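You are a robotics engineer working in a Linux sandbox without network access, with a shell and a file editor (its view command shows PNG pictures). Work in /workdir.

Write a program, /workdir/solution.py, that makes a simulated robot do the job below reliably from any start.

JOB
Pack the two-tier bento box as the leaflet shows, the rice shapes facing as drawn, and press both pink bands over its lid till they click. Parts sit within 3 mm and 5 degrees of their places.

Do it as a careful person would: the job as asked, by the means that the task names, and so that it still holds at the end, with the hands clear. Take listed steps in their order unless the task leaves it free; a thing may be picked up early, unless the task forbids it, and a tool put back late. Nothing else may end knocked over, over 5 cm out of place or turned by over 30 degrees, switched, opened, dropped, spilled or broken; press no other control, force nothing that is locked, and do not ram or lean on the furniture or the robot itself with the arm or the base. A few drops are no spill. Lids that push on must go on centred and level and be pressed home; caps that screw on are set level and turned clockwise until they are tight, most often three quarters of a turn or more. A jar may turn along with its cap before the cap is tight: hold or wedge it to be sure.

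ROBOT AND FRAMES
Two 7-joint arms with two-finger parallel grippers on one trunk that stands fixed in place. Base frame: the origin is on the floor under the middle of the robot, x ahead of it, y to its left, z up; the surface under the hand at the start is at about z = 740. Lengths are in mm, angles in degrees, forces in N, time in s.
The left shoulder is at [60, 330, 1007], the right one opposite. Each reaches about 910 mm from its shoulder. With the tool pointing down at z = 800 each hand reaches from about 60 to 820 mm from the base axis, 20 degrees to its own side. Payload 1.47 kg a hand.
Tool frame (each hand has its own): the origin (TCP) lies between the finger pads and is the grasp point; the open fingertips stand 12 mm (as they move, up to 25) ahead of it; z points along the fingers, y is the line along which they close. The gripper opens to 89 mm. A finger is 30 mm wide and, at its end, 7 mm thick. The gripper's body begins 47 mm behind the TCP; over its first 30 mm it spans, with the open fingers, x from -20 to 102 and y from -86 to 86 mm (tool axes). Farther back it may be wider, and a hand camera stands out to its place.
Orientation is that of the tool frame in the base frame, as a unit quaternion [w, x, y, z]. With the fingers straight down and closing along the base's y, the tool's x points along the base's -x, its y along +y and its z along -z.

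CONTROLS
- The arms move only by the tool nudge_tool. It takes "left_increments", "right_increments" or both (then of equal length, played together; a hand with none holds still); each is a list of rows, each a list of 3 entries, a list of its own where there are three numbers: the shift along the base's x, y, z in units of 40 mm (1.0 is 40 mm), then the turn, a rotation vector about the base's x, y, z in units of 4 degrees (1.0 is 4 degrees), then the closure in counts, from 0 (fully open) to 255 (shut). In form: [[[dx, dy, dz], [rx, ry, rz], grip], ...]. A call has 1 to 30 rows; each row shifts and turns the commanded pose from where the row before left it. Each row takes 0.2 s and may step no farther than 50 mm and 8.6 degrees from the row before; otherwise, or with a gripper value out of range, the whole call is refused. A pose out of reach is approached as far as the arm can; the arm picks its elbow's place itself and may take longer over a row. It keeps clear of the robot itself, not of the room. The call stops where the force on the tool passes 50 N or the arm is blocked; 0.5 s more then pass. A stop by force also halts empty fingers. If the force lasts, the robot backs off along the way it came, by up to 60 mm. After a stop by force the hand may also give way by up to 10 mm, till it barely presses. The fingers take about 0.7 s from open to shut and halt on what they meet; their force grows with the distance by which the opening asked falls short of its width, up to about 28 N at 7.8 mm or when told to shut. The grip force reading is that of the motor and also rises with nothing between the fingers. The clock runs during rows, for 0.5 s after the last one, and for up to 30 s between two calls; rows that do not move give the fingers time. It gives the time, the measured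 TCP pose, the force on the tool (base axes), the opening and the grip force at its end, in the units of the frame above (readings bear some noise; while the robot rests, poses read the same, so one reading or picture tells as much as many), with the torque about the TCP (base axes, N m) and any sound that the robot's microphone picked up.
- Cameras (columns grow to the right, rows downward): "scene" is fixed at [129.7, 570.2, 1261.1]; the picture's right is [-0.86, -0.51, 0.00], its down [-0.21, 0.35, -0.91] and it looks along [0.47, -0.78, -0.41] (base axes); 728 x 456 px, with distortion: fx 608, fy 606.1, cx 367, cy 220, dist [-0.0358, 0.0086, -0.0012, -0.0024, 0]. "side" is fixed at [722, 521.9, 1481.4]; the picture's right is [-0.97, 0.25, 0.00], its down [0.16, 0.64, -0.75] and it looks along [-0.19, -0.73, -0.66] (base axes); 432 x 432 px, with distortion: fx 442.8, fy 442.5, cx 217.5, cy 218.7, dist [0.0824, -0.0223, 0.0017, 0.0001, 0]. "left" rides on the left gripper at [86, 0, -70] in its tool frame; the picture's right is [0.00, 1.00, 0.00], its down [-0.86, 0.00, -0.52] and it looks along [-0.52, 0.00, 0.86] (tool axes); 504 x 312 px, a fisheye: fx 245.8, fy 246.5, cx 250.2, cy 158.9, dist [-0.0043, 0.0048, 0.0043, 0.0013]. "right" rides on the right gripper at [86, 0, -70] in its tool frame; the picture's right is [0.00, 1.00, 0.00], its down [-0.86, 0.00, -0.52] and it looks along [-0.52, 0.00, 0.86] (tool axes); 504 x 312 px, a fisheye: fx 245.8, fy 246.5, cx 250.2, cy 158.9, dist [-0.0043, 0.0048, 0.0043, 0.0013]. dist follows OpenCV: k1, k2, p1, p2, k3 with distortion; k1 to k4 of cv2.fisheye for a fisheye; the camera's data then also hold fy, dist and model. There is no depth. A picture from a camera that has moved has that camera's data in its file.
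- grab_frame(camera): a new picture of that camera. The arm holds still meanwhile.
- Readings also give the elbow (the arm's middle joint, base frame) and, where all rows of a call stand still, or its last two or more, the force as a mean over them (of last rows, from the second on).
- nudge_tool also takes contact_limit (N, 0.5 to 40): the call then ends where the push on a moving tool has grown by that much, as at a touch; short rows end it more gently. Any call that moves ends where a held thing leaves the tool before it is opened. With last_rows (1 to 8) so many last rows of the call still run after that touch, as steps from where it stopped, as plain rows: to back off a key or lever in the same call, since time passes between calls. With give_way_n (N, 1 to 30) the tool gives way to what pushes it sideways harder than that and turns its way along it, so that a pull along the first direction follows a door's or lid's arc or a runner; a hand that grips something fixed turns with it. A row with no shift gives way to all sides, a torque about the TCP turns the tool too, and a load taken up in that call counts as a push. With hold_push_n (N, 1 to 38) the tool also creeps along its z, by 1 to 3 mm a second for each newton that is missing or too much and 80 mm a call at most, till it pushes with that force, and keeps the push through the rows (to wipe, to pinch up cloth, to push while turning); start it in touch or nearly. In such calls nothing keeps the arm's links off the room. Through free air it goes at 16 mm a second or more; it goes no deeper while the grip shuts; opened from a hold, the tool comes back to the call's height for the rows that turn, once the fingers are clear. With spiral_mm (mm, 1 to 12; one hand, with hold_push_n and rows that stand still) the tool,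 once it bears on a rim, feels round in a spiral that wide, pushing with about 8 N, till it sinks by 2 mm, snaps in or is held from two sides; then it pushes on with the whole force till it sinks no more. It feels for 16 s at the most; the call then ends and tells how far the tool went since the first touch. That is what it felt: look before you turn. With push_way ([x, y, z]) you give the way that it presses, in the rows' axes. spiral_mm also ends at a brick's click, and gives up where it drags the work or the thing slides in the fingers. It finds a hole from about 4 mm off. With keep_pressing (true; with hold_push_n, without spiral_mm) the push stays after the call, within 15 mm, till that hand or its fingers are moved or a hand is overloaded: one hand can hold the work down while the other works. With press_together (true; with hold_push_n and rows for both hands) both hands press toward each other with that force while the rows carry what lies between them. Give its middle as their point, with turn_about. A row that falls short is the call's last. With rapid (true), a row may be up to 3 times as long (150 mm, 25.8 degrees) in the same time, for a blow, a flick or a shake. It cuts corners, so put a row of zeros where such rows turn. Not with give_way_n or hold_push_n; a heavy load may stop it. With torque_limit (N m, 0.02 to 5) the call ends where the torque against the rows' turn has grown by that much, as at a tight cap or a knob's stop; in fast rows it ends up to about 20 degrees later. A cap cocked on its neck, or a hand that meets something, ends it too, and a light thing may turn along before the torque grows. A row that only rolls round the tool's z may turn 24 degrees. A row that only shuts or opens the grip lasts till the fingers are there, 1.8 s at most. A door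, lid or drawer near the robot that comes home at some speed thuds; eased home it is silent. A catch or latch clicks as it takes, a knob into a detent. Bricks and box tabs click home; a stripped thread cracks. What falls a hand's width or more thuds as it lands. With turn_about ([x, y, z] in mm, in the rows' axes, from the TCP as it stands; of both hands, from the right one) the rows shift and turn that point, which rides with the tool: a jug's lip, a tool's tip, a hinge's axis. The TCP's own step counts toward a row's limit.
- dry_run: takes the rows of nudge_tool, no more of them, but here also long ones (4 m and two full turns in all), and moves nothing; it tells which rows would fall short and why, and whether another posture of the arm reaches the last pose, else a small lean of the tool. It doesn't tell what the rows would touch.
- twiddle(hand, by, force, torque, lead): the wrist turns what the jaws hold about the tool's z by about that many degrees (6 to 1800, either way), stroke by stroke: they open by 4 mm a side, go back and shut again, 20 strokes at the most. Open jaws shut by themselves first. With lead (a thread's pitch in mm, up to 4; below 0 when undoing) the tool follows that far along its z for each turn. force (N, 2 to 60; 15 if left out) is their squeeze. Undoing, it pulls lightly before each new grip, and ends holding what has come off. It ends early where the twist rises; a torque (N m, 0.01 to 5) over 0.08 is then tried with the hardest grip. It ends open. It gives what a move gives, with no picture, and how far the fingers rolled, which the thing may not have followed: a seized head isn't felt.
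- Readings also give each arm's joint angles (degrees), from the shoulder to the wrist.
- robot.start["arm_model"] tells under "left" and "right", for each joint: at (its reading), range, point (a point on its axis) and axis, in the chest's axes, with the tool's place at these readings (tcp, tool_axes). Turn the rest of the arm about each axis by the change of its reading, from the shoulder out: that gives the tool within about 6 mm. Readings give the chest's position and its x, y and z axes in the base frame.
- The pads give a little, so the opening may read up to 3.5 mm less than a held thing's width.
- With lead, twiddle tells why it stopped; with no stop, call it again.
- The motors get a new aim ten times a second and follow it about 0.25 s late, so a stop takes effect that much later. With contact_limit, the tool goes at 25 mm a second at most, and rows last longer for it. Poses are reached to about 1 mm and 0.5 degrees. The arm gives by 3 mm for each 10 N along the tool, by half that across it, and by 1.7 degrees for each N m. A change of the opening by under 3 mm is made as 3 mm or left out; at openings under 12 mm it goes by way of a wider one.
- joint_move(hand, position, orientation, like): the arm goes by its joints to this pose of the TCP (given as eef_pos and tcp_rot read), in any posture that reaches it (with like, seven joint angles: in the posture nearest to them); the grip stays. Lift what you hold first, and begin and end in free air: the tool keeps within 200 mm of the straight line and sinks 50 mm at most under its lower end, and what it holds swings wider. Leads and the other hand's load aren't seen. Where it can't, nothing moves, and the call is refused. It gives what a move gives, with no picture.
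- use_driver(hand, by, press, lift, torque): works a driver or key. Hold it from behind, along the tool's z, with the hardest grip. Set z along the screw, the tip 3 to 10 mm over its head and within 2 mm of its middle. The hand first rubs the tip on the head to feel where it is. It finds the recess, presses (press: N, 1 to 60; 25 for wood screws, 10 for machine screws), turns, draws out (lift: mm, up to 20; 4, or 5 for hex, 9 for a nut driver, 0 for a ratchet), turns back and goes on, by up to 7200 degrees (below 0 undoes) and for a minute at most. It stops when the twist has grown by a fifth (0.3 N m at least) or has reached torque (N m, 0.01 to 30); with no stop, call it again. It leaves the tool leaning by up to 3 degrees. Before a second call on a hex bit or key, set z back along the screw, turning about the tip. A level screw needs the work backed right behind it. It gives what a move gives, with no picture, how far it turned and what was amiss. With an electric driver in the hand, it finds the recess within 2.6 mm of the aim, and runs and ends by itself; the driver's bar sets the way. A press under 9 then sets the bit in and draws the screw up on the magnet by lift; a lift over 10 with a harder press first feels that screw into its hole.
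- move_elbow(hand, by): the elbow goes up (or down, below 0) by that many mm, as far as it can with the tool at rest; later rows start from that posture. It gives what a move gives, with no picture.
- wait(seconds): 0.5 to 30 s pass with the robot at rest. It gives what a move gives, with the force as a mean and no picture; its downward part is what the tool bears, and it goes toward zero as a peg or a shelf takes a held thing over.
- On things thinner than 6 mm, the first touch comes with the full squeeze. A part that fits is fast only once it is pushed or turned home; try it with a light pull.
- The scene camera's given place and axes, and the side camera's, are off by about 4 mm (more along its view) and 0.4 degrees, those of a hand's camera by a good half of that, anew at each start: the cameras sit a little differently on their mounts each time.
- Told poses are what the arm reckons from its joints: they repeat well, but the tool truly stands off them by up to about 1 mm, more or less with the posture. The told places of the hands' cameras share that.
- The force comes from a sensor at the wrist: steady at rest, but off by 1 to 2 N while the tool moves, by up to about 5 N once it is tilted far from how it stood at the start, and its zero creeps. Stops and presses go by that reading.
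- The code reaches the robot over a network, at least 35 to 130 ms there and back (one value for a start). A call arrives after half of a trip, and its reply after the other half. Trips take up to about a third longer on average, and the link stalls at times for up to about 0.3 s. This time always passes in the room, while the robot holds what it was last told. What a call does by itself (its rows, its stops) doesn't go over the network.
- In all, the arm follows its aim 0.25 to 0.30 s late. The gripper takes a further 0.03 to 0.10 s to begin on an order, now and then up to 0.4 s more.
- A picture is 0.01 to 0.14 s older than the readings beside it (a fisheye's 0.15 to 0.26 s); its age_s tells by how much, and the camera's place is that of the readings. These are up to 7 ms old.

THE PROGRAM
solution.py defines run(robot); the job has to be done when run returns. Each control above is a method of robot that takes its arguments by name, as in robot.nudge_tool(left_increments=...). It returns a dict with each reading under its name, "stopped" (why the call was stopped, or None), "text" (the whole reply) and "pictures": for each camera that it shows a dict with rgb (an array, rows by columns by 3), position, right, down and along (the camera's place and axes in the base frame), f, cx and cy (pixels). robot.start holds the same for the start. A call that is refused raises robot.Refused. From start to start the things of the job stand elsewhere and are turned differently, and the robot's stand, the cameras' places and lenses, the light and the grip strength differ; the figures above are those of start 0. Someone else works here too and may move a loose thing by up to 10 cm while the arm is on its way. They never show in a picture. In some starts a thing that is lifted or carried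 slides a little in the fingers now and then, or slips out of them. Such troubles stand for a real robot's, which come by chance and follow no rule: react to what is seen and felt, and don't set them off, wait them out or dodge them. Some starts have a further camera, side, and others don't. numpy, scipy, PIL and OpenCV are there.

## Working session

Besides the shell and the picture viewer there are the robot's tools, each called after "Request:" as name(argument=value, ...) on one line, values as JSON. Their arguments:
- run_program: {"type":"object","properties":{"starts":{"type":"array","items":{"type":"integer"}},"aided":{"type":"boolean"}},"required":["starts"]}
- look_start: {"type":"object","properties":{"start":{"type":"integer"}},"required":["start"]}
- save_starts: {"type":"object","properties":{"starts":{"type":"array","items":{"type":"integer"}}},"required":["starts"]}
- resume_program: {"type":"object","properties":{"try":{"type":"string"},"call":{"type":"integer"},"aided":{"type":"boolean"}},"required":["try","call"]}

Start 0 reads:
time_s: 0.0
left_eef_pos: [462.3, -16.0, 1055.3]
left_tcp_rot: [0.0, 0.0, 1.0, 0.0]
left_wrist_force: [0.0, 0.0, 0.0]
left_wrist_torque: [0.0, 0.0, 0.0]
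left_grip_width: 88.8
left_grasp_force: 0.0
left_joint angles: [31.8, 10.5, 10.0, 89.8, -1.8, 80.0, -138.0]
left_elbow: [143.0, 267.0, 1285.9]
right_eef_pos: [349.9, -471.5, 1013.5]
right_tcp_rot: [-0.003, -0.004, 1.0, -0.002]
right_wrist_force: [0.0, 0.0, 0.0]
right_wrist_torque: [0.0, 0.0, 0.0]
right_grip_width: 88.8
right_grasp_force: 0.1
right_joint angles: [-64.0, -36.1, 30.1, 136.7, 17.4, 76.3, 136.4]
right_elbow: [24.0, -196.0, 1270.9]
chest position: [-0.1, 0.0, 1006.9]
chest axes: [[1.0, 0.0004, 0.0], [-0.0004, 1.0, 0.0], [0.0, 0.0, 1.0]]
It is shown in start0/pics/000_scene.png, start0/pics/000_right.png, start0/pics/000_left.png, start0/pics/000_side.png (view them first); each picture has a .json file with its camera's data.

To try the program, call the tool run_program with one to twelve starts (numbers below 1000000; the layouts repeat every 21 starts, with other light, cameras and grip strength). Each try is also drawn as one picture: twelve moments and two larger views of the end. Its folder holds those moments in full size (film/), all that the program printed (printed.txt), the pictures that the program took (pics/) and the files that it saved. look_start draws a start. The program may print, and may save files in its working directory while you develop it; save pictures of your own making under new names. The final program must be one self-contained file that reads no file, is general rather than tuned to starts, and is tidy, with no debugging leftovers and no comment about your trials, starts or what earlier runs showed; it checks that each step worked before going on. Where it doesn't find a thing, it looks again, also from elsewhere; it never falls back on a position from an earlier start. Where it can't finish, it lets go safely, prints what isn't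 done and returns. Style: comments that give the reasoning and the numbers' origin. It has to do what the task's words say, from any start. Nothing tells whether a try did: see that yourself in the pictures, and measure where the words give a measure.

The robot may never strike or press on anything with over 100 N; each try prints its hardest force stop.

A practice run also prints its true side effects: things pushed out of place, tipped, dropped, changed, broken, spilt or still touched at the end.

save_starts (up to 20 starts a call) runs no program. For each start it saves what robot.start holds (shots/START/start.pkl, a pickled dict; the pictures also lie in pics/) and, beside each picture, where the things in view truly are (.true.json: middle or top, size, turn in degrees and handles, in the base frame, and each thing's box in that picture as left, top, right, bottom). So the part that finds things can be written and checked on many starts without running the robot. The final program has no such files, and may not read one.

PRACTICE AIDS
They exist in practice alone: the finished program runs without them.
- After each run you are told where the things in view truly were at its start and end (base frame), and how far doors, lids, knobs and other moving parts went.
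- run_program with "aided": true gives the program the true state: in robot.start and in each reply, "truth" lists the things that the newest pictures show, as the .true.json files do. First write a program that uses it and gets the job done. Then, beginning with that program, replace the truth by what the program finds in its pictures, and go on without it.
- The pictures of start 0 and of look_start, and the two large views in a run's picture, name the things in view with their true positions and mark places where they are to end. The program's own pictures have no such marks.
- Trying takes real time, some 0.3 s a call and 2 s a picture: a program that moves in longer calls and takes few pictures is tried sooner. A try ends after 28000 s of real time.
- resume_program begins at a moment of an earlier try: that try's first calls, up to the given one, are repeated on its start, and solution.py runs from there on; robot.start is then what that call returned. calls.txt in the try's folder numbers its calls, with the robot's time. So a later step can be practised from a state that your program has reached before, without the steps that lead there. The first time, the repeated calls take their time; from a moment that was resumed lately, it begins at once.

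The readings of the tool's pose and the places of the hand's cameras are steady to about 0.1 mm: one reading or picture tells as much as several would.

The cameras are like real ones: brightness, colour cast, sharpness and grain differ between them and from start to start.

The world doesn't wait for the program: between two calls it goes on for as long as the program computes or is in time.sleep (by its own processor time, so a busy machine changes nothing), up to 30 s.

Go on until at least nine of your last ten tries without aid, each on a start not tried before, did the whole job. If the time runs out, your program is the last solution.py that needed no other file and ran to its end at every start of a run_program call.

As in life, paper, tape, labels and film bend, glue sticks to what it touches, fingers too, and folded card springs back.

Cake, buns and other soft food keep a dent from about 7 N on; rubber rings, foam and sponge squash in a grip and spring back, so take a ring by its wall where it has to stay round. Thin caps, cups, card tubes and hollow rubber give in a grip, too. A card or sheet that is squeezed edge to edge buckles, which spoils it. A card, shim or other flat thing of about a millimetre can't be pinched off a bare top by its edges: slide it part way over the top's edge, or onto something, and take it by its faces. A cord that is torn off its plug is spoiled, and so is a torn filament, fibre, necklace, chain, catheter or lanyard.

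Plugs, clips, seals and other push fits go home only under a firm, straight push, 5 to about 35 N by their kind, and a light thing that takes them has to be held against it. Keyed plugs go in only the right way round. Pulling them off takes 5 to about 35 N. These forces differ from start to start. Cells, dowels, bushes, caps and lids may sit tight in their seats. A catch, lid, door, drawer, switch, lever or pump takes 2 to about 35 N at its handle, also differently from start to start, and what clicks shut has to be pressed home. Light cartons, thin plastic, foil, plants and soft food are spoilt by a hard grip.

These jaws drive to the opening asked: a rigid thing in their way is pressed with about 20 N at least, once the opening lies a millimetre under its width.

```bash
cd /workdir; ls -laR . | head -50; cat start0/pics/*.json; nproc; python3 --version
```

```text
.:
total 16
drwxr-xr-x  4 agent agent 4096 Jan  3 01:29 .
drwxr-xr-x 22 root  root  4096 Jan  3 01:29 ..
drwxr-xr-x  2 agent agent 4096 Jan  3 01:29 pics
drwxr-xr-x  3 agent agent 4096 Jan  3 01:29 start0

./pics:
total 8
drwxr-xr-x 2 agent agent 4096 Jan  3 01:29 .
drwxr-xr-x 4 agent agent 4096 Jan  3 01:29 ..

./start0:
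total 12
drwxr-xr-x 3 agent agent 4096 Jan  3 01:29 .
drwxr-xr-x 4 agent agent 4096 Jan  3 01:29 ..
drwxr-xr-x 2 agent agent 4096 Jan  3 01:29 pics

./start0/pics:
total 1224
drwxr-xr-x 2 agent agent   4096 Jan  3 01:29 .
drwxr-xr-x 3 agent agent   4096 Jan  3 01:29 ..
-rw-r--r-- 1 agent agent    271 Jan  1  1970 000_left.json
-rw-r--r-- 1 agent agent 252310 Jan  1  1970 000_left.png
-rw-r--r-- 1 agent agent    270 Jan  1  1970 000_right.json
-rw-r--r-- 1 agent agent 234570 Jan  1  1970 000_right.png
-rw-r--r-- 1 agent agent    276 Jan  1  1970 000_scene.json
-rw-r--r-- 1 agent agent 466861 Jan  1  1970 000_scene.png
-rw-r--r-- 1 agent agent    274 Jan  1  1970 000_side.json
-rw-r--r-- 1 agent agent 268943 Jan  1  1970 000_side.png
{"position": [377.2, -15.6, 1124.9], "right": [-0.0005, 1.0, -0.0005], "down": [0.8558, 0.0007, 0.5174], "along": [0.5174, -0.0002, -0.8558], "f": 245.8, "cx": 250.2, "cy": 158.9, "fy": 246.5, "dist": [-0.0043, 0.0048, 0.0043, 0.0013], "model": "fisheye", "age_s": 0.241}{"position": [264.3, -472.3, 1083.9], "right": [-0.0086, 1.0, -0.0035], "down": [0.858, 0.0092, 0.5135], "along": [0.5135, 0.0014, -0.8581], "f": 245.8, "cx": 250.2, "cy": 158.9, "fy": 246.5, "dist": [-0.0043, 0.0048, 0.0043, 0.0013], "model": "fisheye", "age_s": 0.216}{"position": [129.7, 570.2, 1261.1], "right": [-0.8586, -0.5127, 0.0], "down": [-0.2097, 0.3512, -0.9125], "along": [0.4679, -0.7834, -0.409], "f": 608.0, "cx": 367.0, "cy": 220.0, "fy": 606.1, "dist": [-0.0358, 0.0086, -0.0012, -0.0024, 0], "model": "radial", "age_s": 0.107}{"position": [722.0, 521.9, 1481.4], "right": [-0.9681, 0.2505, 0.0], "down": [0.1646, 0.6361, -0.7538], "along": [-0.1889, -0.7298, -0.6571], "f": 442.8, "cx": 217.5, "cy": 218.7, "fy": 442.5, "dist": [0.0824, -0.0223, 0.0017, 0.0001, 0], "model":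 "radial", "age_s": 0.126}2
Python 3.13.15
```

View /workdir/start0/pics/000_scene.png

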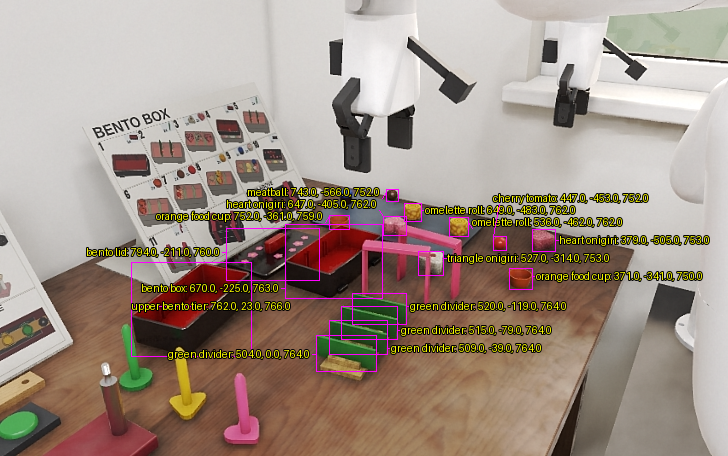

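View /workdir/start0/pics/000_right.png

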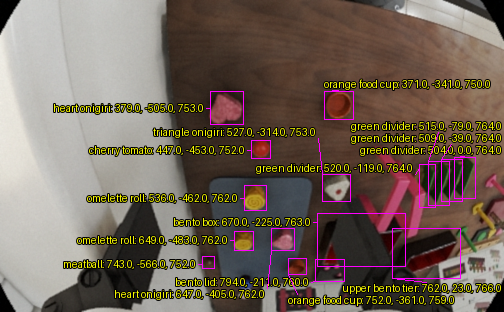

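View /workdir/start0/pics/000_left.png

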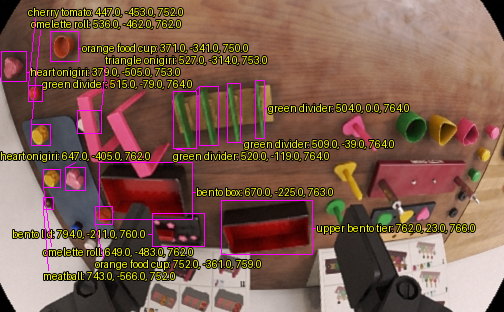

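View /workdir/start0/pics/000_side.png

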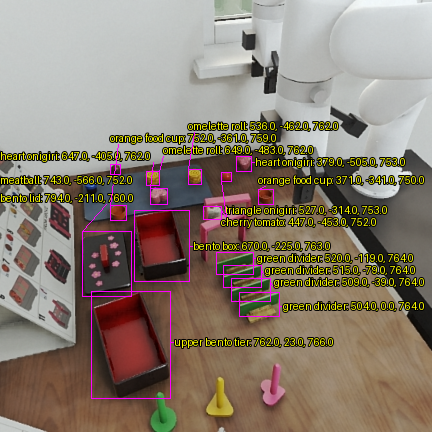

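Request:
save_starts(starts=[0,1,2,3,4,5,6,7,8,9,10,11,12,13,14,15,16,17,18,19])

```text
shots/0: start.pkl, pics/000_scene.true.json, pics/000_right.true.json, pics/000_left.true.json, pics/000_side.true.json
shots/1: start.pkl, pics/000_scene.true.json, pics/000_right.true.json, pics/000_left.true.json, pics/000_side.true.json
shots/2: start.pkl, pics/000_scene.true.json, pics/000_right.true.json, pics/000_left.true.json, pics/000_side.true.json
shots/3: start.pkl, pics/000_scene.true.json, pics/000_right.true.json, pics/000_left.true.json, pics/000_side.true.json
shots/4: start.pkl, pics/000_scene.true.json, pics/000_right.true.json, pics/000_left.true.json, pics/000_side.true.json
shots/5: start.pkl, pics/000_scene.true.json, pics/000_right.true.json, pics/000_left.true.json, pics/000_side.true.json
shots/6: start.pkl, pics/000_scene.true.json, pics/000_right.true.json, pics/000_left.true.json, pics/000_side.true.json
shots/7: start.pkl, pics/000_scene.true.json, pics/000_right.true.json, pics/000_left.true.json, pics/000_side.true.json
shots/8: start.pkl, pics/000_scene.true.json, pics/000_right.true.json, pics/000_left.true.json, pics/000_side.true.json
shots/9: start.pkl, pics/000_scene.true.json, pics/000_right.true.json, pics/000_left.true.json, pics/000_side.true.json
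shots/10: start.pkl, pics/000_scene.true.json, pics/000_right.true.json, pics/000_left.true.json, pics/000_side.true.json
shots/11: start.pkl, pics/000_scene.true.json, pics/000_right.true.json, pics/000_left.true.json, pics/000_side.true.json
shots/12: start.pkl, pics/000_scene.true.json, pics/000_right.true.json, pics/000_left.true.json, pics/000_side.true.json
shots/13: start.pkl, pics/000_scene.true.json, pics/000_right.true.json, pics/000_left.true.json, pics/000_side.true.json
shots/14: start.pkl, pics/000_scene.true.json, pics/000_right.true.json, pics/000_left.true.json, pics/000_side.true.json
shots/15: start.pkl, pics/000_scene.true.json, pics/000_right.true.json, pics/000_left.true.json, pics/000_side.true.json
shots/16: start.pkl, pics/000_scene.true.json, pics/000_right.true.json, pics/000_left.true.json, pics/000_side.true.json
shots/17: start.pkl, pics/000_scene.true.json, pics/000_right.true.json, pics/000_left.true.json, pics/000_side.true.json
shots/18: start.pkl, pics/000_scene.true.json, pics/000_right.true.json, pics/000_left.true.json, pics/000_side.true.json
shots/19: start.pkl, pics/000_scene.true.json, pics/000_right.true.json, pics/000_left.true.json, pics/000_side.true.json
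```

```bash
cd /workdir; ls -R shots | head -40; cat shots/0/pics/*scene.true.json; python3 -c "
import pickle
d=pickle.load(open('shots/0/start.pkl','rb'))
for k,v in d.items():
    if k!='pictures': print(k,v)
for k,v in d['pictures'].items(): print(k,{a:(b if a!='rgb' else b.shape) for a,b in v.items()})
"
```

```text
shots:
0
1
10
11
12
13
14
15
16
17
18
19
2
3
4
5
6
7
8
9

shots/0:
pics
start.pkl

shots/0/pics:
000_left.json
000_left.png
000_left.true.json
000_right.json
000_right.png
000_right.true.json
000_scene.json
000_scene.png
000_scene.true.json
000_side.json
000_side.png
000_side.true.json

{"time_s": 0.0, "things": [{"name": "bento box", "centre": [670.0, -225.0, 763.0], "size": [174.0, 108.0, 45.0], "yaw": -90.0, "tilt": 0, "foot_top_z": [740.0, 785.0], "box": [285, 224, 382, 298]}, {"name": "upper bento tier", "centre": [762.0, 23.0, 766.0], "size": [174.0, 96.0, 51.0], "yaw": 99.0, "tilt": 0, "foot_top_z": [740.0, 791.0], "box": [131, 262, 251, 356]}, {"name": "bento lid", "centre": [794.0, -211.0, 760.0], "size": [174.0, 96.0, 39.0], "yaw": -90.0, "tilt": 0, "foot_top_z": [740.0, 779.0], "box": [226, 228, 319, 280]}, {"name": "green divider", "centre": [504.0, 0.0, 764.0], "size": [4.0, 87.0, 33.0], "yaw": -82.0, "tilt": 0, "foot_top_z": [748.0, 781.0], "box": [316, 335, 376, 371]}, {"name": "green divider", "centre": [509.0, -39.0, 764.0], "size": [4.0, 87.0, 33.0], "yaw": -82.0, "tilt": 0, "foot_top_z": [748.0, 781.0], "box": [329, 320, 387, 354]}, {"name": "green divider", "centre": [515.0, -79.0, 764.0], "size": [4.0, 87.0, 33.0], "yaw": -82.0, "tilt": 0, "foot_top_z": [748.0, 781.0], "box": [341, 306, 397, 339]}, {"name": "green divider", "centre": [520.0, -119.0, 764.0], "size": [4.0, 87.0, 33.0], "yaw": -82.0, "tilt": 0, "foot_top_z": [748.0, 781.0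], "box": [352, 293, 406, 324]}, {"name": "heart onigiri", "centre": [647.0, -405.0, 762.0], "size": [45.0, 41.0, 26.0], "yaw": 13.0, "tilt": 0, "foot_top_z": [749.0, 776.0], "box": [383, 216, 406, 235]}, {"name": "heart onigiri", "centre": [379.0, -505.0, 753.0], "size": [45.0, 41.0, 26.0], "yaw": -75.0, "tilt": 0, "foot_top_z": [740.0, 767.0], "box": [532, 229, 555, 251]}, {"name": "triangle onigiri", "centre": [527.0, -314.0, 753.0], "size": [45.0, 41.0, 26.0], "yaw": -70.0, "tilt": 0, "foot_top_z": [740.0, 766.0], "box": [418, 251, 443, 275]}, {"name": "orange food cup", "centre": [371.0, -341.0, 750.0], "size": [39.0, 39.0, 20.0], "yaw": 97.0, "tilt": 0, "foot_top_z": [740.0, 760.0], "box": [509, 268, 532, 289]}, {"name": "omelette roll", "centre": [649.0, -483.0, 762.0], "size": [36.0, 36.0, 26.0], "yaw": -76.0, "tilt": 0, "foot_top_z": [749.0, 775.0], "box": [404, 203, 421, 221]}, {"name": "orange food cup", "centre": [752.0, -361.0, 759.0], "size": [39.0, 39.0, 20.0], "yaw": -114.0, "tilt": 0, "foot_top_z": [749.0, 769.0], "box": [329, 215, 349, 229]}, {"name": "omelette roll", "centre": [536.0, -462.0, 762.0], "size": [36.0, 36.0, 26.0], "yaw": -120.0, "tilt": 0, "foot_top_z": [749.0, 775.0], "box": [449, 217, 468, 236]}, {"name": "cherry tomato", "centre": [447.0, -453.0, 752.0], "size": [27.0, 27.0, 24.0], "yaw": -81.0, "tilt": 0, "foot_top_z": [740.0, 764.0], "box": [493, 236, 506, 250]}, {"name": "meatball", "centre": [743.0, -566.0, 752.0], "size": [27.0, 27.0, 25.0], "yaw": -60.0, "tilt": 0, "foot_top_z": [740.0, 765.0], "box": [386, 189, 398, 201]}]}stopped None
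text time_s: 0.0
left_eef_pos: [462.3, -16.0, 1055.3]
left_tcp_rot: [0.0, 0.0, 1.0, 0.0]
left_wrist_force: [0.0, 0.0, 0.0]
left_wrist_torque: [0.0, 0.0, 0.0]
left_grip_width: 88.8
left_grasp_force: 0.0
left_joint angles: [31.8, 10.5, 10.0, 89.8, -1.8, 80.0, -138.0]
left_elbow: [143.0, 267.0, 1285.9]
right_eef_pos: [349.9, -471.5, 1013.5]
right_tcp_rot: [-0.003, -0.004, 1.0, -0.002]
right_wrist_force: [0.0, 0.0, 0.0]
right_wrist_torque: [0.0, 0.0, 0.0]
right_grip_width: 88.8
right_grasp_force: 0.1
right_joint angles: [-64.0, -36.1, 30.1, 136.7, 17.4, 76.3, 136.4]
right_elbow: [24.0, -196.0, 1270.9]
chest position: [-0.1, 0.0, 1006.9]
chest axes: [[1.0, 0.0004, 0.0], [-0.0004, 1.0, 0.0], [0.0, 0.0, 1.0]]
time_s 0.0
left_eef_pos [462.3, -16.0, 1055.3]
left_tcp_rot [0.0, 0.0, 1.0, 0.0]
left_wrist_force [0.0, 0.0, 0.0]
left_wrist_torque [0.0, 0.0, 0.0]
left_grip_width 88.8
left_grasp_force 0.0
left_joint angles [31.8, 10.5, 10.0, 89.8, -1.8, 80.0, -138.0]
left_elbow [143.0, 267.0, 1285.9]
right_eef_pos [349.9, -471.5, 1013.5]
right_tcp_rot [-0.003, -0.004, 1.0, -0.002]
right_wrist_force [0.0, 0.0, 0.0]
right_wrist_torque [0.0, 0.0, 0.0]
right_grip_width 88.8
right_grasp_force 0.1
right_joint angles [-64.0, -36.1, 30.1, 136.7, 17.4, 76.3, 136.4]
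right_elbow [24.0, -196.0, 1270.9]
chest position [-0.1, 0.0, 1006.9]
chest axes [[1.0, 0.0004, 0.0], [-0.0004, 1.0, 0.0], [0.0, 0.0, 1.0]]
arm_model {'left': {'at': [31.82, 10.46, 10.01, 89.75, -1.83, 79.96, -138.0], 'range': [[-175.0, 175.0], [-116.0, 118.0], [-175.0, 175.0], [-3.0, 181.0], [-175.0, 175.0], [-95.0, 178.0], [-175.0, 175.0]], 'point': [[60.0, 330.0, 0.0], [60.0, 330.0, 0.0], [105.2, 302.0, 288.1], [143.6, 267.4, 278.8], [406.0, 34.6, 295.3], [406.0, 34.6, 295.3], [462.4, -16.2, 198.3]], 'axis': [[0.0, 0.0, -1.0], [0.5273, 0.8497, 0.0], [-0.1542, 0.0957, -0.9834], [0.6645, 0.7467, -0.0315], [-0.7319, 0.6587, 0.1745], [0.6689, 0.7433, -0.0001], [0.0001, 0.0, 1.0]], 'slides': [False, False, False, False, False, False, False], 'tcp': [462.4, -16.2, 48.5], 'tool_axes': [[-1.0, -0.0002, 0.0001], [-0.0002, 1.0, 0.0], [-0.0001, 0.0, -1.0]]}, 'right': {'at': [-64.0, -36.1, 30.13, 136.69, 17.4, 76.28, 136.36], 'range': [[-175.0, 175.0], [-116.0, 118.0], [-175.0, 175.0], [-3.0, 181.0], [-175.0, 175.0], [-95.0, 178.0], [-175.0, 175.0]], 'point': [[60.0, -330.0, 0.0], [60.0, -330.0, 0.0], [-15.7, -174.8, 236.7], [24.1, -196.3, 263.5], [295.4, -419.0, 253.5], [295.4, -419.0, 253.5], [350.4, -471.3, 156.4]], 'axis': [[0.0, 0.0, 1.0], [0.8988, 0.4383, 0.0], [-0.2583, 0.5295, 0.808], [0.5996, 0.7436, -0.2957], [0.7075, -0.6653, -0.2385], [0.6841, 0.7294, -0.0055], [-0.0047, -0.0031, -1.0]], 'slides': [False, False, False, False, False, False, False], 'tcp': [349.7, -471.8, 6.6], 'tool_axes': [[-1.0, -0.0083, 0.0048], [-0.0083, 1.0, -0.0031], [-0.0047, -0.0031, -1.0]]}}
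scene {'position': array([ 129.7,  570.2, 1261.1]), 'right': array([-0.8586, -0.5127,  0.    ]), 'down': array([-0.2097,  0.3512, -0.9125]), 'along': array([ 0.4679, -0.7834, -0.409 ]), 'f': 608.0, 'cx': 367.0, 'cy': 220.0, 'fy': 606.1, 'dist': array([-0.0358,  0.0086, -0.0012, -0.0024,  0.    ]), 'model': 'radial', 'age_s': 0.107, 'rgb': (456, 728, 3)}
right {'position': array([ 264.3, -472.3, 1083.9]), 'right': array([-0.0086,  1.    , -0.0035]), 'down': array([0.858 , 0.0092, 0.5135]), 'along': array([ 0.5135,  0.0014, -0.8581]), 'f': 245.8, 'cx': 250.2, 'cy': 158.9, 'fy': 246.5, 'dist': array([-0.0043,  0.0048,  0.0043,  0.0013]), 'model': 'fisheye', 'age_s': 0.216, 'rgb': (312, 504, 3)}
left {'position': array([ 377.2,  -15.6, 1124.9]), 'right': array([-5.e-04,  1.e+00, -5.e-04]), 'down': array([8.558e-01, 7.000e-04, 5.174e-01]), 'along': array([ 5.174e-01, -2.000e-04, -8.558e-01]), 'f': 245.8, 'cx': 250.2, 'cy': 158.9, 'fy': 246.5, 'dist': array([-0.0043,  0.0048,  0.0043,  0.0013]), 'model': 'fisheye', 'age_s': 0.241, 'rgb': (312, 504, 3)}
side {'position': array([ 722. ,  521.9, 1481.4]), 'right': array([-0.9681,  0.2505,  0.    ]), 'down': array([ 0.1646,  0.6361, -0.7538]), 'along': array([-0.1889, -0.7298, -0.6571]), 'f': 442.8, 'cx': 217.5, 'cy': 218.7, 'fy': 442.5, 'dist': array([ 0.0824, -0.0223,  0.0017,  0.0001,  0.    ]), 'model': 'radial', 'age_s': 0.126, 'rgb': (432, 432, 3)}
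```

Request:
save_starts(starts=[20,21,22,23,24,25,26,27,28,29,30,31,32,33,34,35,36,37,38,39])

```text
shots/20: start.pkl, pics/000_scene.true.json, pics/000_right.true.json, pics/000_left.true.json, pics/000_side.true.json
shots/21: start.pkl, pics/000_scene.true.json, pics/000_right.true.json, pics/000_left.true.json, pics/000_side.true.json
shots/22: start.pkl, pics/000_scene.true.json, pics/000_right.true.json, pics/000_left.true.json, pics/000_side.true.json
shots/23: start.pkl, pics/000_scene.true.json, pics/000_right.true.json, pics/000_left.true.json, pics/000_side.true.json
shots/24: start.pkl, pics/000_scene.true.json, pics/000_right.true.json, pics/000_left.true.json, pics/000_side.true.json
shots/25: start.pkl, pics/000_scene.true.json, pics/000_right.true.json, pics/000_left.true.json, pics/000_side.true.json
shots/26: start.pkl, pics/000_scene.true.json, pics/000_right.true.json, pics/000_left.true.json, pics/000_side.true.json
shots/27: start.pkl, pics/000_scene.true.json, pics/000_right.true.json, pics/000_left.true.json, pics/000_side.true.json
shots/28: start.pkl, pics/000_scene.true.json, pics/000_right.true.json, pics/000_left.true.json, pics/000_side.true.json
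shots/29: start.pkl, pics/000_scene.true.json, pics/000_right.true.json, pics/000_left.true.json, pics/000_side.true.json
shots/30: start.pkl, pics/000_scene.true.json, pics/000_right.true.json, pics/000_left.true.json, pics/000_side.true.json
shots/31: start.pkl, pics/000_scene.true.json, pics/000_right.true.json, pics/000_left.true.json, pics/000_side.true.json
shots/32: start.pkl, pics/000_scene.true.json, pics/000_right.true.json, pics/000_left.true.json, pics/000_side.true.json
shots/33: start.pkl, pics/000_scene.true.json, pics/000_right.true.json, pics/000_left.true.json, pics/000_side.true.json
shots/34: start.pkl, pics/000_scene.true.json, pics/000_right.true.json, pics/000_left.true.json, pics/000_side.true.json
shots/35: start.pkl, pics/000_scene.true.json, pics/000_right.true.json, pics/000_left.true.json, pics/000_side.true.json
shots/36: start.pkl, pics/000_scene.true.json, pics/000_right.true.json, pics/000_left.true.json, pics/000_side.true.json
shots/37: start.pkl, pics/000_scene.true.json, pics/000_right.true.json, pics/000_left.true.json, pics/000_side.true.json
shots/38: start.pkl, pics/000_scene.true.json, pics/000_right.true.json, pics/000_left.true.json, pics/000_side.true.json
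shots/39: start.pkl, pics/000_scene.true.json, pics/000_right.true.json, pics/000_left.true.json, pics/000_side.true.json
```

```bash
cd /workdir; mkdir -p v; cat > mont.py <<'E'
import sys,cv2,numpy as np
def mont(ims,cols,out):
    h=max(i.shape[0] for i in ims);w=max(i.shape[1] for i in ims)
    rows=(len(ims)+cols-1)//cols
    M=np.zeros((rows*h,cols*w,3),np.uint8)
    for k,i in enumerate(ims):
        M[k//cols*h:k//cols*h+i.shape[0],k%cols*w:k%cols*w+i.shape[1]]=i
    cv2.imwrite(out,M)
E
python3 -c "
from mont import *
im=cv2.imread('shots/0/pics/000_scene.png')
cv2.imwrite('v/a.png',cv2.resize(im[60:400,60:620],None,fx=3,fy=3,interpolation=cv2.INTER_CUBIC))
for j in range(3):
  ims=[]
  for s in range(j*6,j*6+6):
    i=cv2.imread(f'shots/{s}/pics/000_scene.png'); cv2.putText(i,str(s),(10,30),0,1,(0,0,255),2); ims.append(i)
  mont(ims,2,f'v/m{j}.png')
"
```

```text
(no output)
```

View /workdir/v/a.png

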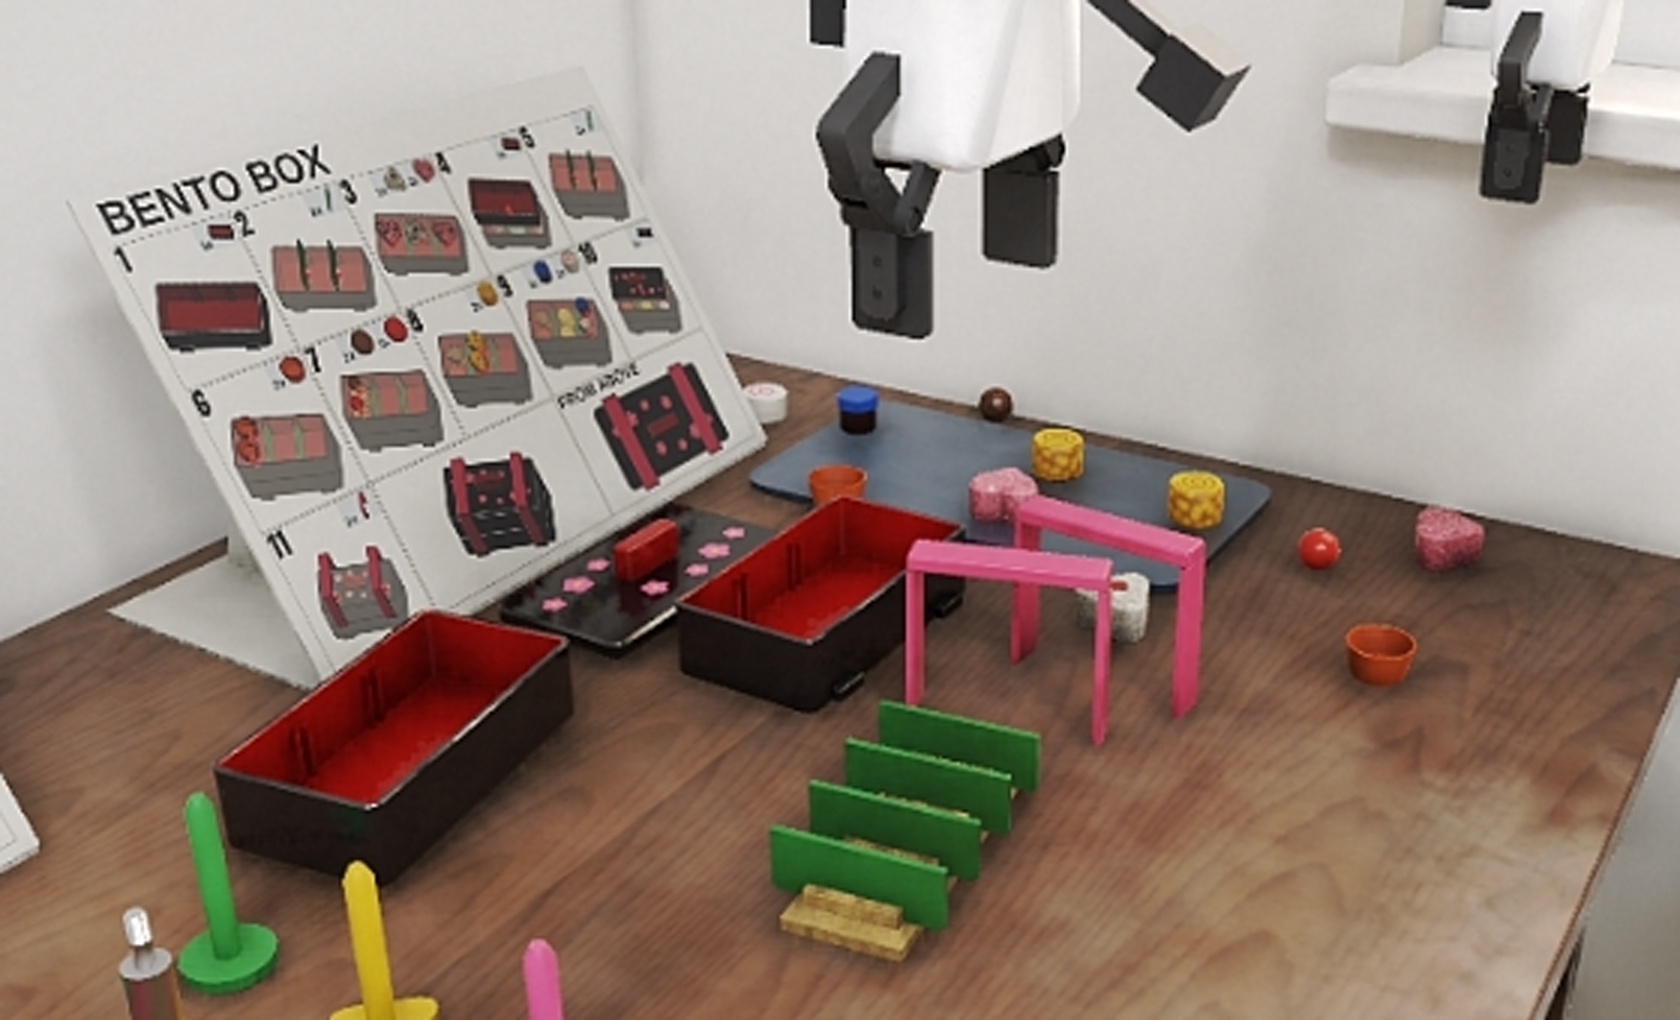

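View /workdir/v/m0.png

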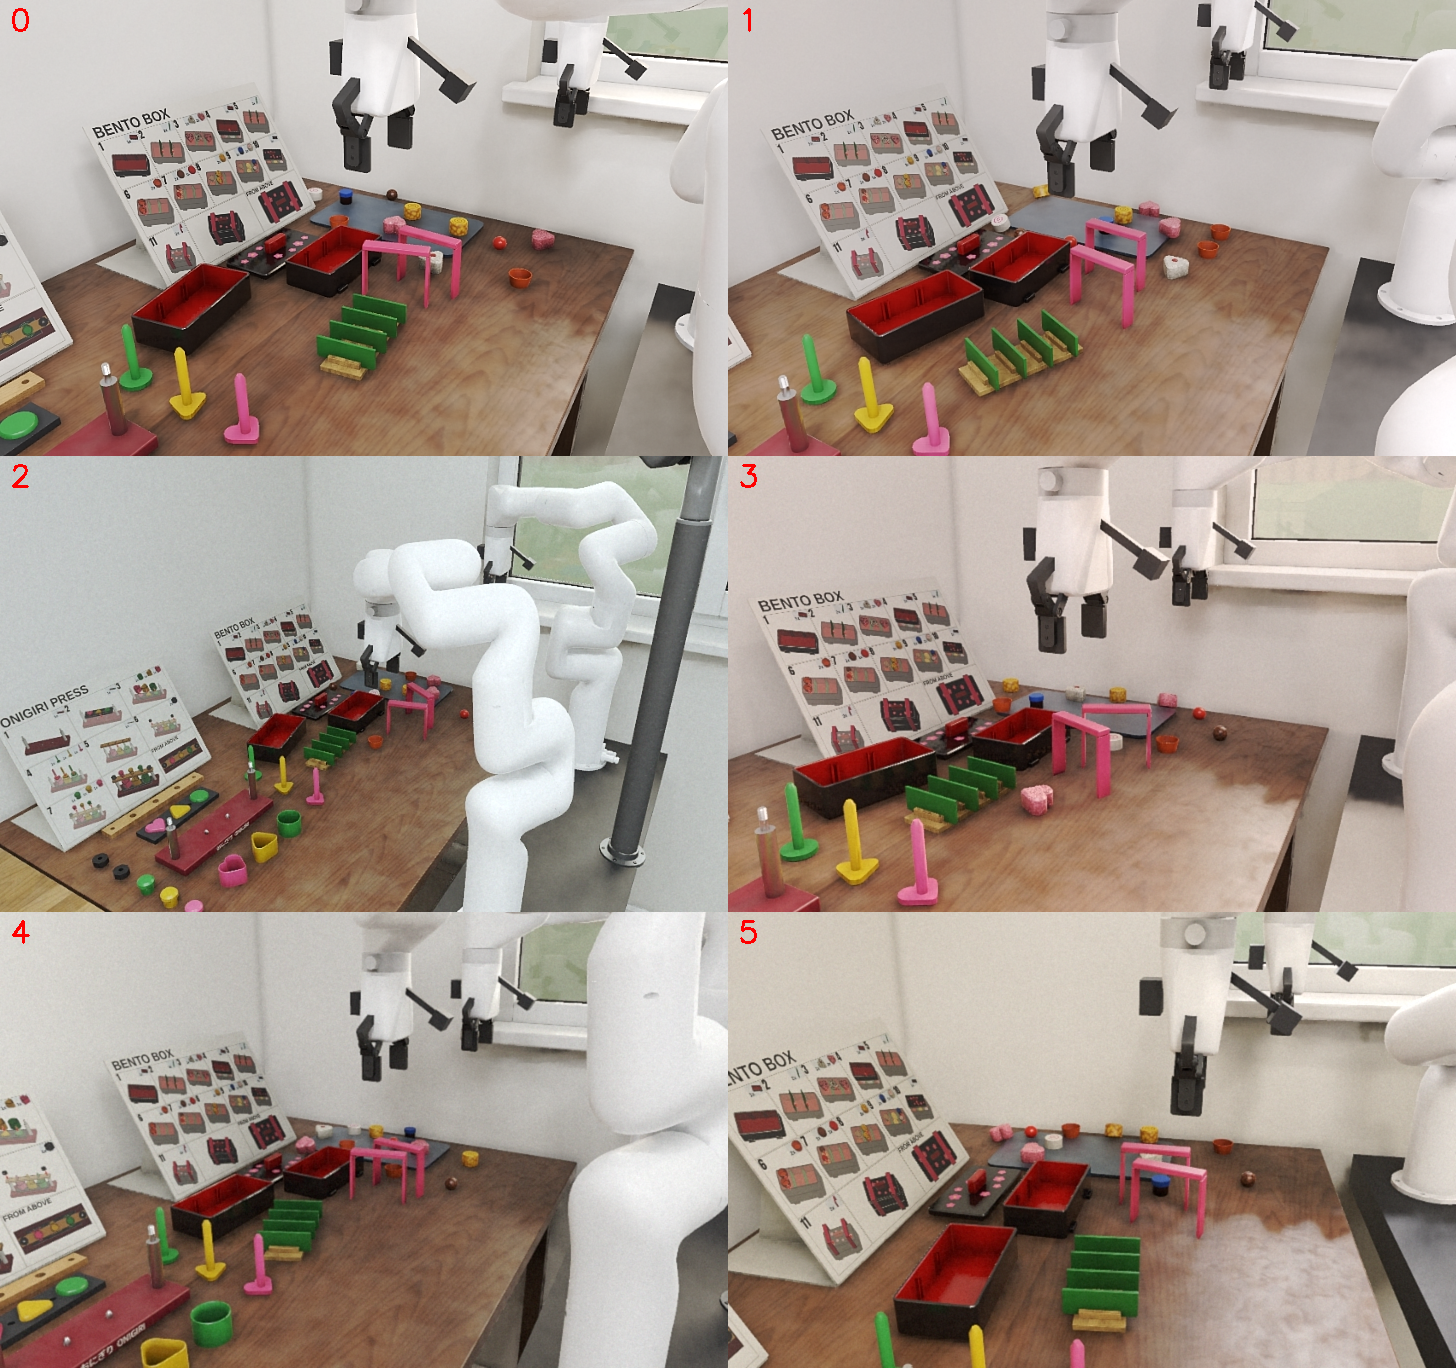

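```bash
cd /workdir; cat > tr.py <<'E'
import json,glob,sys
def truth(s):
    T={}
    for f in glob.glob(f'shots/{s}/pics/*.true.json'):
        d=json.load(open(f))
        for t in d['things']:
            T[(t['name'],tuple(t['centre']))]=t
    return sorted(T.values(),key=lambda t:t['name'])
if __name__=='__main__':
  for s in sys.argv[1:]:
    print('--',s)
    for t in truth(s): print('  ',t['name'],t['centre'],t['size'],t['yaw'],t['tilt'],t['foot_top_z'],{k:v for k,v in t.items() if k not in('name','centre','size','yaw','tilt','foot_top_z','box')})
E
python3 tr.py 0 2 21
python3 - <<'E'
from tr import *
import collections
for s in range(40):
    T=truth(s); c=collections.Counter(t['name'] for t in T)
    g=lambda n:[(t['centre'][:2],t['yaw']) for t in T if t['name']==n]
    print(s,len(T),[t['foot_top_z'][0] for t in T if t['name']=='bento box'],g('bento box'),g('bento lid'),g('upper bento tier'),g('green divider')[:1])
E
```

```text
-- 0
   bento box [670.0, -225.0, 763.0] [174.0, 108.0, 45.0] -90.0 0 [740.0, 785.0] {}
   bento lid [794.0, -211.0, 760.0] [174.0, 96.0, 39.0] -90.0 0 [740.0, 779.0] {}
   cherry tomato [447.0, -453.0, 752.0] [27.0, 27.0, 24.0] -81.0 0 [740.0, 764.0] {}
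   green divider [504.0, 0.0, 764.0] [4.0, 87.0, 33.0] -82.0 0 [748.0, 781.0] {}
   green divider [509.0, -39.0, 764.0] [4.0, 87.0, 33.0] -82.0 0 [748.0, 781.0] {}
   green divider [515.0, -79.0, 764.0] [4.0, 87.0, 33.0] -82.0 0 [748.0, 781.0] {}
   green divider [520.0, -119.0, 764.0] [4.0, 87.0, 33.0] -82.0 0 [748.0, 781.0] {}
   heart onigiri [647.0, -405.0, 762.0] [45.0, 41.0, 26.0] 13.0 0 [749.0, 776.0] {}
   heart onigiri [379.0, -505.0, 753.0] [45.0, 41.0, 26.0] -75.0 0 [740.0, 767.0] {}
   meatball [743.0, -566.0, 752.0] [27.0, 27.0, 25.0] -60.0 0 [740.0, 765.0] {}
   omelette roll [649.0, -483.0, 762.0] [36.0, 36.0, 26.0] -76.0 0 [749.0, 775.0] {}
   omelette roll [536.0, -462.0, 762.0] [36.0, 36.0, 26.0] -120.0 0 [749.0, 775.0] {}
   orange food cup [371.0, -341.0, 750.0] [39.0, 39.0, 20.0] 97.0 0 [740.0, 760.0] {}
   orange food cup [752.0, -361.0, 759.0] [39.0, 39.0, 20.0] -114.0 0 [749.0, 769.0] {}
   triangle onigiri [527.0, -314.0, 753.0] [45.0, 41.0, 26.0] -70.0 0 [740.0, 766.0] {}
   upper bento tier [762.0, 23.0, 766.0] [174.0, 96.0, 51.0] 99.0 0 [740.0, 791.0] {}
-- 2
   bento box [669.0, -218.0, 763.0] [174.0, 108.0, 45.0] -88.0 0 [740.0, 785.0] {}
   bento lid [800.0, -225.0, 760.0] [174.0, 96.0, 39.0] -92.0 0 [740.0, 779.0] {}
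   cherry tomato [405.0, -381.0, 752.0] [27.0, 27.0, 24.0] 85.0 0 [740.0, 764.0] {}
   green divider [621.0, 39.0, 764.0] [4.0, 87.0, 33.0] -84.0 0 [748.0, 781.0] {}
   green divider [625.0, -1.0, 764.0] [4.0, 87.0, 33.0] -84.0 0 [748.0, 781.0] {}
   green divider [629.0, -41.0, 764.0] [4.0, 87.0, 33.0] -84.0 0 [748.0, 781.0] {}
   green divider [633.0, -81.0, 764.0] [4.0, 87.0, 33.0] -84.0 0 [748.0, 781.0] {}
   heart onigiri [538.0, -438.0, 762.0] [45.0, 41.0, 26.0] 136.0 0 [749.0, 776.0] {}
   heart onigiri [574.0, -527.0, 762.0] [45.0, 41.0, 26.0] 35.0 0 [749.0, 775.0] {}
   meatball [837.0, -343.0, 753.0] [27.0, 27.0, 25.0] -27.0 76 [734.0, 772.0] {}
   omelette roll [609.0, -421.0, 762.0] [36.0, 36.0, 26.0] -57.0 0 [749.0, 775.0] {}
   omelette roll [690.0, -423.0, 762.0] [36.0, 36.0, 26.0] -5.0 0 [749.0, 775.0] {}
   orange food cup [547.0, -114.0, 750.0] [39.0, 39.0, 20.0] -12.0 0 [740.0, 760.0] {}
   orange food cup [654.0, -525.0, 759.0] [39.0, 39.0, 20.0] -17.0 0 [749.0, 769.0] {}
   triangle onigiri [826.0, -516.0, 762.0] [45.0, 41.0, 26.0] 81.0 0 [749.0, 775.0] {}
   upper bento tier [766.0, 21.0, 766.0] [174.0, 96.0, 51.0] 104.0 0 [740.0, 791.0] {}
-- 21
   bento box [670.0, -225.0, 763.0] [174.0, 108.0, 45.0] -90.0 0 [740.0, 785.0] {}
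   bento lid [794.0, -211.0, 760.0] [174.0, 96.0, 39.0] -90.0 0 [740.0, 779.0] {}
   cherry tomato [447.0, -453.0, 752.0] [27.0, 27.0, 24.0] -81.0 0 [740.0, 764.0] {}
   green divider [504.0, 0.0, 764.0] [4.0, 87.0, 33.0] -82.0 0 [748.0, 781.0] {}
   green divider [509.0, -40.0, 764.0] [4.0, 87.0, 33.0] -82.0 0 [748.0, 781.0] {}
   green divider [515.0, -79.0, 764.0] [4.0, 87.0, 33.0] -82.0 0 [748.0, 781.0] {}
   green divider [520.0, -119.0, 764.0] [4.0, 87.0, 33.0] -82.0 0 [748.0, 781.0] {}
   heart onigiri [647.0, -405.0, 762.0] [45.0, 41.0, 26.0] 13.0 0 [749.0, 776.0] {}
   heart onigiri [379.0, -506.0, 753.0] [45.0, 41.0, 26.0] -76.0 0 [740.0, 767.0] {}
   meatball [743.0, -566.0, 752.0] [27.0, 27.0, 25.0] -60.0 0 [740.0, 765.0] {}
   omelette roll [649.0, -483.0, 762.0] [36.0, 36.0, 26.0] -76.0 0 [749.0, 775.0] {}
   omelette roll [536.0, -462.0, 762.0] [36.0, 36.0, 26.0] -120.0 0 [749.0, 775.0] {}
   orange food cup [371.0, -342.0, 750.0] [39.0, 39.0, 20.0] 97.0 0 [740.0, 760.0] {}
   orange food cup [752.0, -361.0, 759.0] [39.0, 39.0, 20.0] -114.0 0 [749.0, 769.0] {}
   triangle onigiri [527.0, -315.0, 753.0] [45.0, 41.0, 26.0] -70.0 0 [740.0, 766.0] {}
   upper bento tier [762.0, 22.0, 766.0] [174.0, 96.0, 51.0] 99.0 0 [740.0, 791.0] {}
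0 16 [740.0] [([670.0, -225.0], -90.0)] [([794.0, -211.0], -90.0)] [([762.0, 23.0], 99.0)] [([504.0, 0.0], -82.0)]
1 16 [740.0] [([672.0, -107.0], -90.0)] [([800.0, -125.0], -92.0)] [([717.0, 97.0], 75.0)] [([564.0, 146.0], -116.0)]
2 16 [740.0] [([669.0, -218.0], -88.0)] [([800.0, -225.0], -92.0)] [([766.0, 21.0], 104.0)] [([621.0, 39.0], -84.0)]
3 16 [740.0] [([676.0, -135.0], -87.0)] [([801.0, -112.0], -91.0)] [([780.0, 110.0], 76.0)] [([638.0, 138.0], -93.0)]
4 16 [740.0] [([670.0, -125.0], -90.0)] [([792.0, -111.0], -91.0)] [([733.0, 114.0], -91.0)] [([565.0, 169.0], -67.0)]
5 16 [740.0] [([675.0, -132.0], -90.0)] [([804.0, -152.0], -91.0)] [([717.0, 110.0], -86.0)] [([544.0, 124.0], -83.0)]
6 16 [740.0] [([667.0, -130.0], -92.0)] [([800.0, -125.0], -92.0)] [([771.0, 99.0], -105.0)] [([579.0, 146.0], -60.0)]
7 16 [740.0] [([673.0, -123.0], -91.0)] [([804.0, -128.0], -89.0)] [([799.0, 117.0], -92.0)] [([539.0, 153.0], -94.0)]
8 16 [740.0] [([670.0, -125.0], -90.0)] [([794.0, -114.0], -92.0)] [([459.0, 60.0], -60.0)] [([676.0, 124.0], -109.0)]
9 16 [740.0] [([670.0, -125.0], -90.0)] [([800.0, -125.0], -92.0)] [([512.0, 61.0], 81.0)] [([747.0, 167.0], -95.0)]
10 16 [740.0] [([665.0, -146.0], -89.0)] [([785.0, -108.0], -90.0)] [([737.0, 129.0], -76.0)] [([568.0, 149.0], -77.0)]
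11 16 [740.0] [([670.0, -175.0], -90.0)] [([800.0, -175.0], -92.0)] [([676.0, 81.0], -78.0)] [([495.0, 47.0], -99.0)]
12 16 [740.0] [([464.0, 36.0], -180.0)] [([801.0, -148.0], -91.0)] [([789.0, 164.0], 175.0)] [([620.0, 145.0], -90.0)]
13 16 [740.0] [([670.0, -125.0], -90.0)] [([800.0, -125.0], -92.0)] [([740.0, 123.0], -52.0)] [([530.0, 161.0], -61.0)]
14 16 [740.0] [([674.0, -228.0], -90.0)] [([798.0, -209.0], -89.0)] [([766.0, 6.0], 100.0)] [([556.0, 33.0], -54.0)]
15 16 [740.0] [([672.0, -156.0], -94.0)] [([798.0, -147.0], -91.0)] [([476.0, 41.0], -61.0)] [([649.0, 144.0], -79.0)]
16 16 [740.0] [([673.0, -120.0], -91.0)] [([800.0, -125.0], -92.0)] [([747.0, 95.0], 93.0)] [([639.0, 140.0], -119.0)]
17 16 [740.0] [([670.0, -128.0], -88.0)] [([797.0, -101.0], -88.0)] [([771.0, 129.0], -75.0)] [([582.0, 148.0], -57.0)]
18 16 [740.0] [([670.0, -125.0], -90.0)] [([795.0, -120.0], -93.0)] [([739.0, 129.0], -88.0)] [([576.0, 122.0], -71.0)]
19 16 [740.0] [([670.0, -125.0], -90.0)] [([800.0, -125.0], -92.0)] [([768.0, 92.0], -84.0)] [([624.0, 165.0], -83.0)]
20 16 [740.0] [([670.0, -125.0], -90.0)] [([791.0, -131.0], -88.0)] [([748.0, 120.0], -83.0)] [([600.0, 187.0], -96.0)]
21 16 [740.0] [([670.0, -225.0], -90.0)] [([794.0, -211.0], -90.0)] [([762.0, 22.0], 99.0)] [([504.0, 0.0], -82.0)]
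22 16 [740.0] [([672.0, -107.0], -90.0)] [([800.0, -125.0], -92.0)] [([717.0, 97.0], 75.0)] [([564.0, 146.0], -116.0)]
23 16 [740.0] [([669.0, -218.0], -88.0)] [([800.0, -225.0], -92.0)] [([766.0, 22.0], 104.0)] [([621.0, 39.0], -84.0)]
24 16 [740.0] [([676.0, -135.0], -87.0)] [([801.0, -112.0], -91.0)] [([780.0, 110.0], 76.0)] [([638.0, 138.0], -93.0)]
25 16 [740.0] [([670.0, -125.0], -90.0)] [([792.0, -111.0], -91.0)] [([733.0, 114.0], -91.0)] [([565.0, 169.0], -67.0)]
26 16 [740.0] [([675.0, -132.0], -90.0)] [([804.0, -152.0], -91.0)] [([717.0, 110.0], -86.0)] [([544.0, 124.0], -83.0)]
27 16 [740.0] [([667.0, -130.0], -92.0)] [([800.0, -125.0], -92.0)] [([771.0, 99.0], -105.0)] [([579.0, 146.0], -60.0)]
28 16 [740.0] [([673.0, -122.0], -90.0)] [([804.0, -128.0], -89.0)] [([799.0, 117.0], -92.0)] [([539.0, 154.0], -94.0)]
29 16 [740.0] [([670.0, -125.0], -90.0)] [([794.0, -114.0], -92.0)] [([459.0, 60.0], -60.0)] [([676.0, 124.0], -109.0)]
30 16 [740.0] [([670.0, -125.0], -90.0)] [([800.0, -125.0], -92.0)] [([512.0, 61.0], 81.0)] [([747.0, 167.0], -95.0)]
31 16 [740.0] [([665.0, -146.0], -89.0)] [([785.0, -108.0], -90.0)] [([737.0, 129.0], -76.0)] [([568.0, 149.0], -77.0)]
32 16 [740.0] [([670.0, -175.0], -90.0)] [([800.0, -175.0], -92.0)] [([676.0, 81.0], -78.0)] [([495.0, 47.0], -99.0)]
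33 16 [740.0] [([464.0, 36.0], -180.0)] [([801.0, -148.0], -91.0)] [([789.0, 164.0], 175.0)] [([620.0, 145.0], -90.0)]
34 16 [740.0] [([670.0, -125.0], -90.0)] [([800.0, -125.0], -92.0)] [([740.0, 123.0], -52.0)] [([530.0, 161.0], -61.0)]
35 16 [740.0] [([674.0, -228.0], -90.0)] [([798.0, -209.0], -89.0)] [([766.0, 6.0], 100.0)] [([556.0, 33.0], -54.0)]
36 16 [740.0] [([672.0, -156.0], -94.0)] [([798.0, -147.0], -91.0)] [([476.0, 41.0], -61.0)] [([649.0, 144.0], -79.0)]
37 16 [740.0] [([673.0, -120.0], -91.0)] [([800.0, -125.0], -92.0)] [([747.0, 95.0], 93.0)] [([639.0, 140.0], -119.0)]
38 16 [740.0] [([670.0, -128.0], -88.0)] [([797.0, -101.0], -88.0)] [([771.0, 129.0], -75.0)] [([582.0, 148.0], -57.0)]
39 16 [740.0] [([670.0, -125.0], -90.0)] [([795.0, -120.0], -93.0)] [([739.0, 129.0], -88.0)] [([576.0, 122.0], -71.0)]
```

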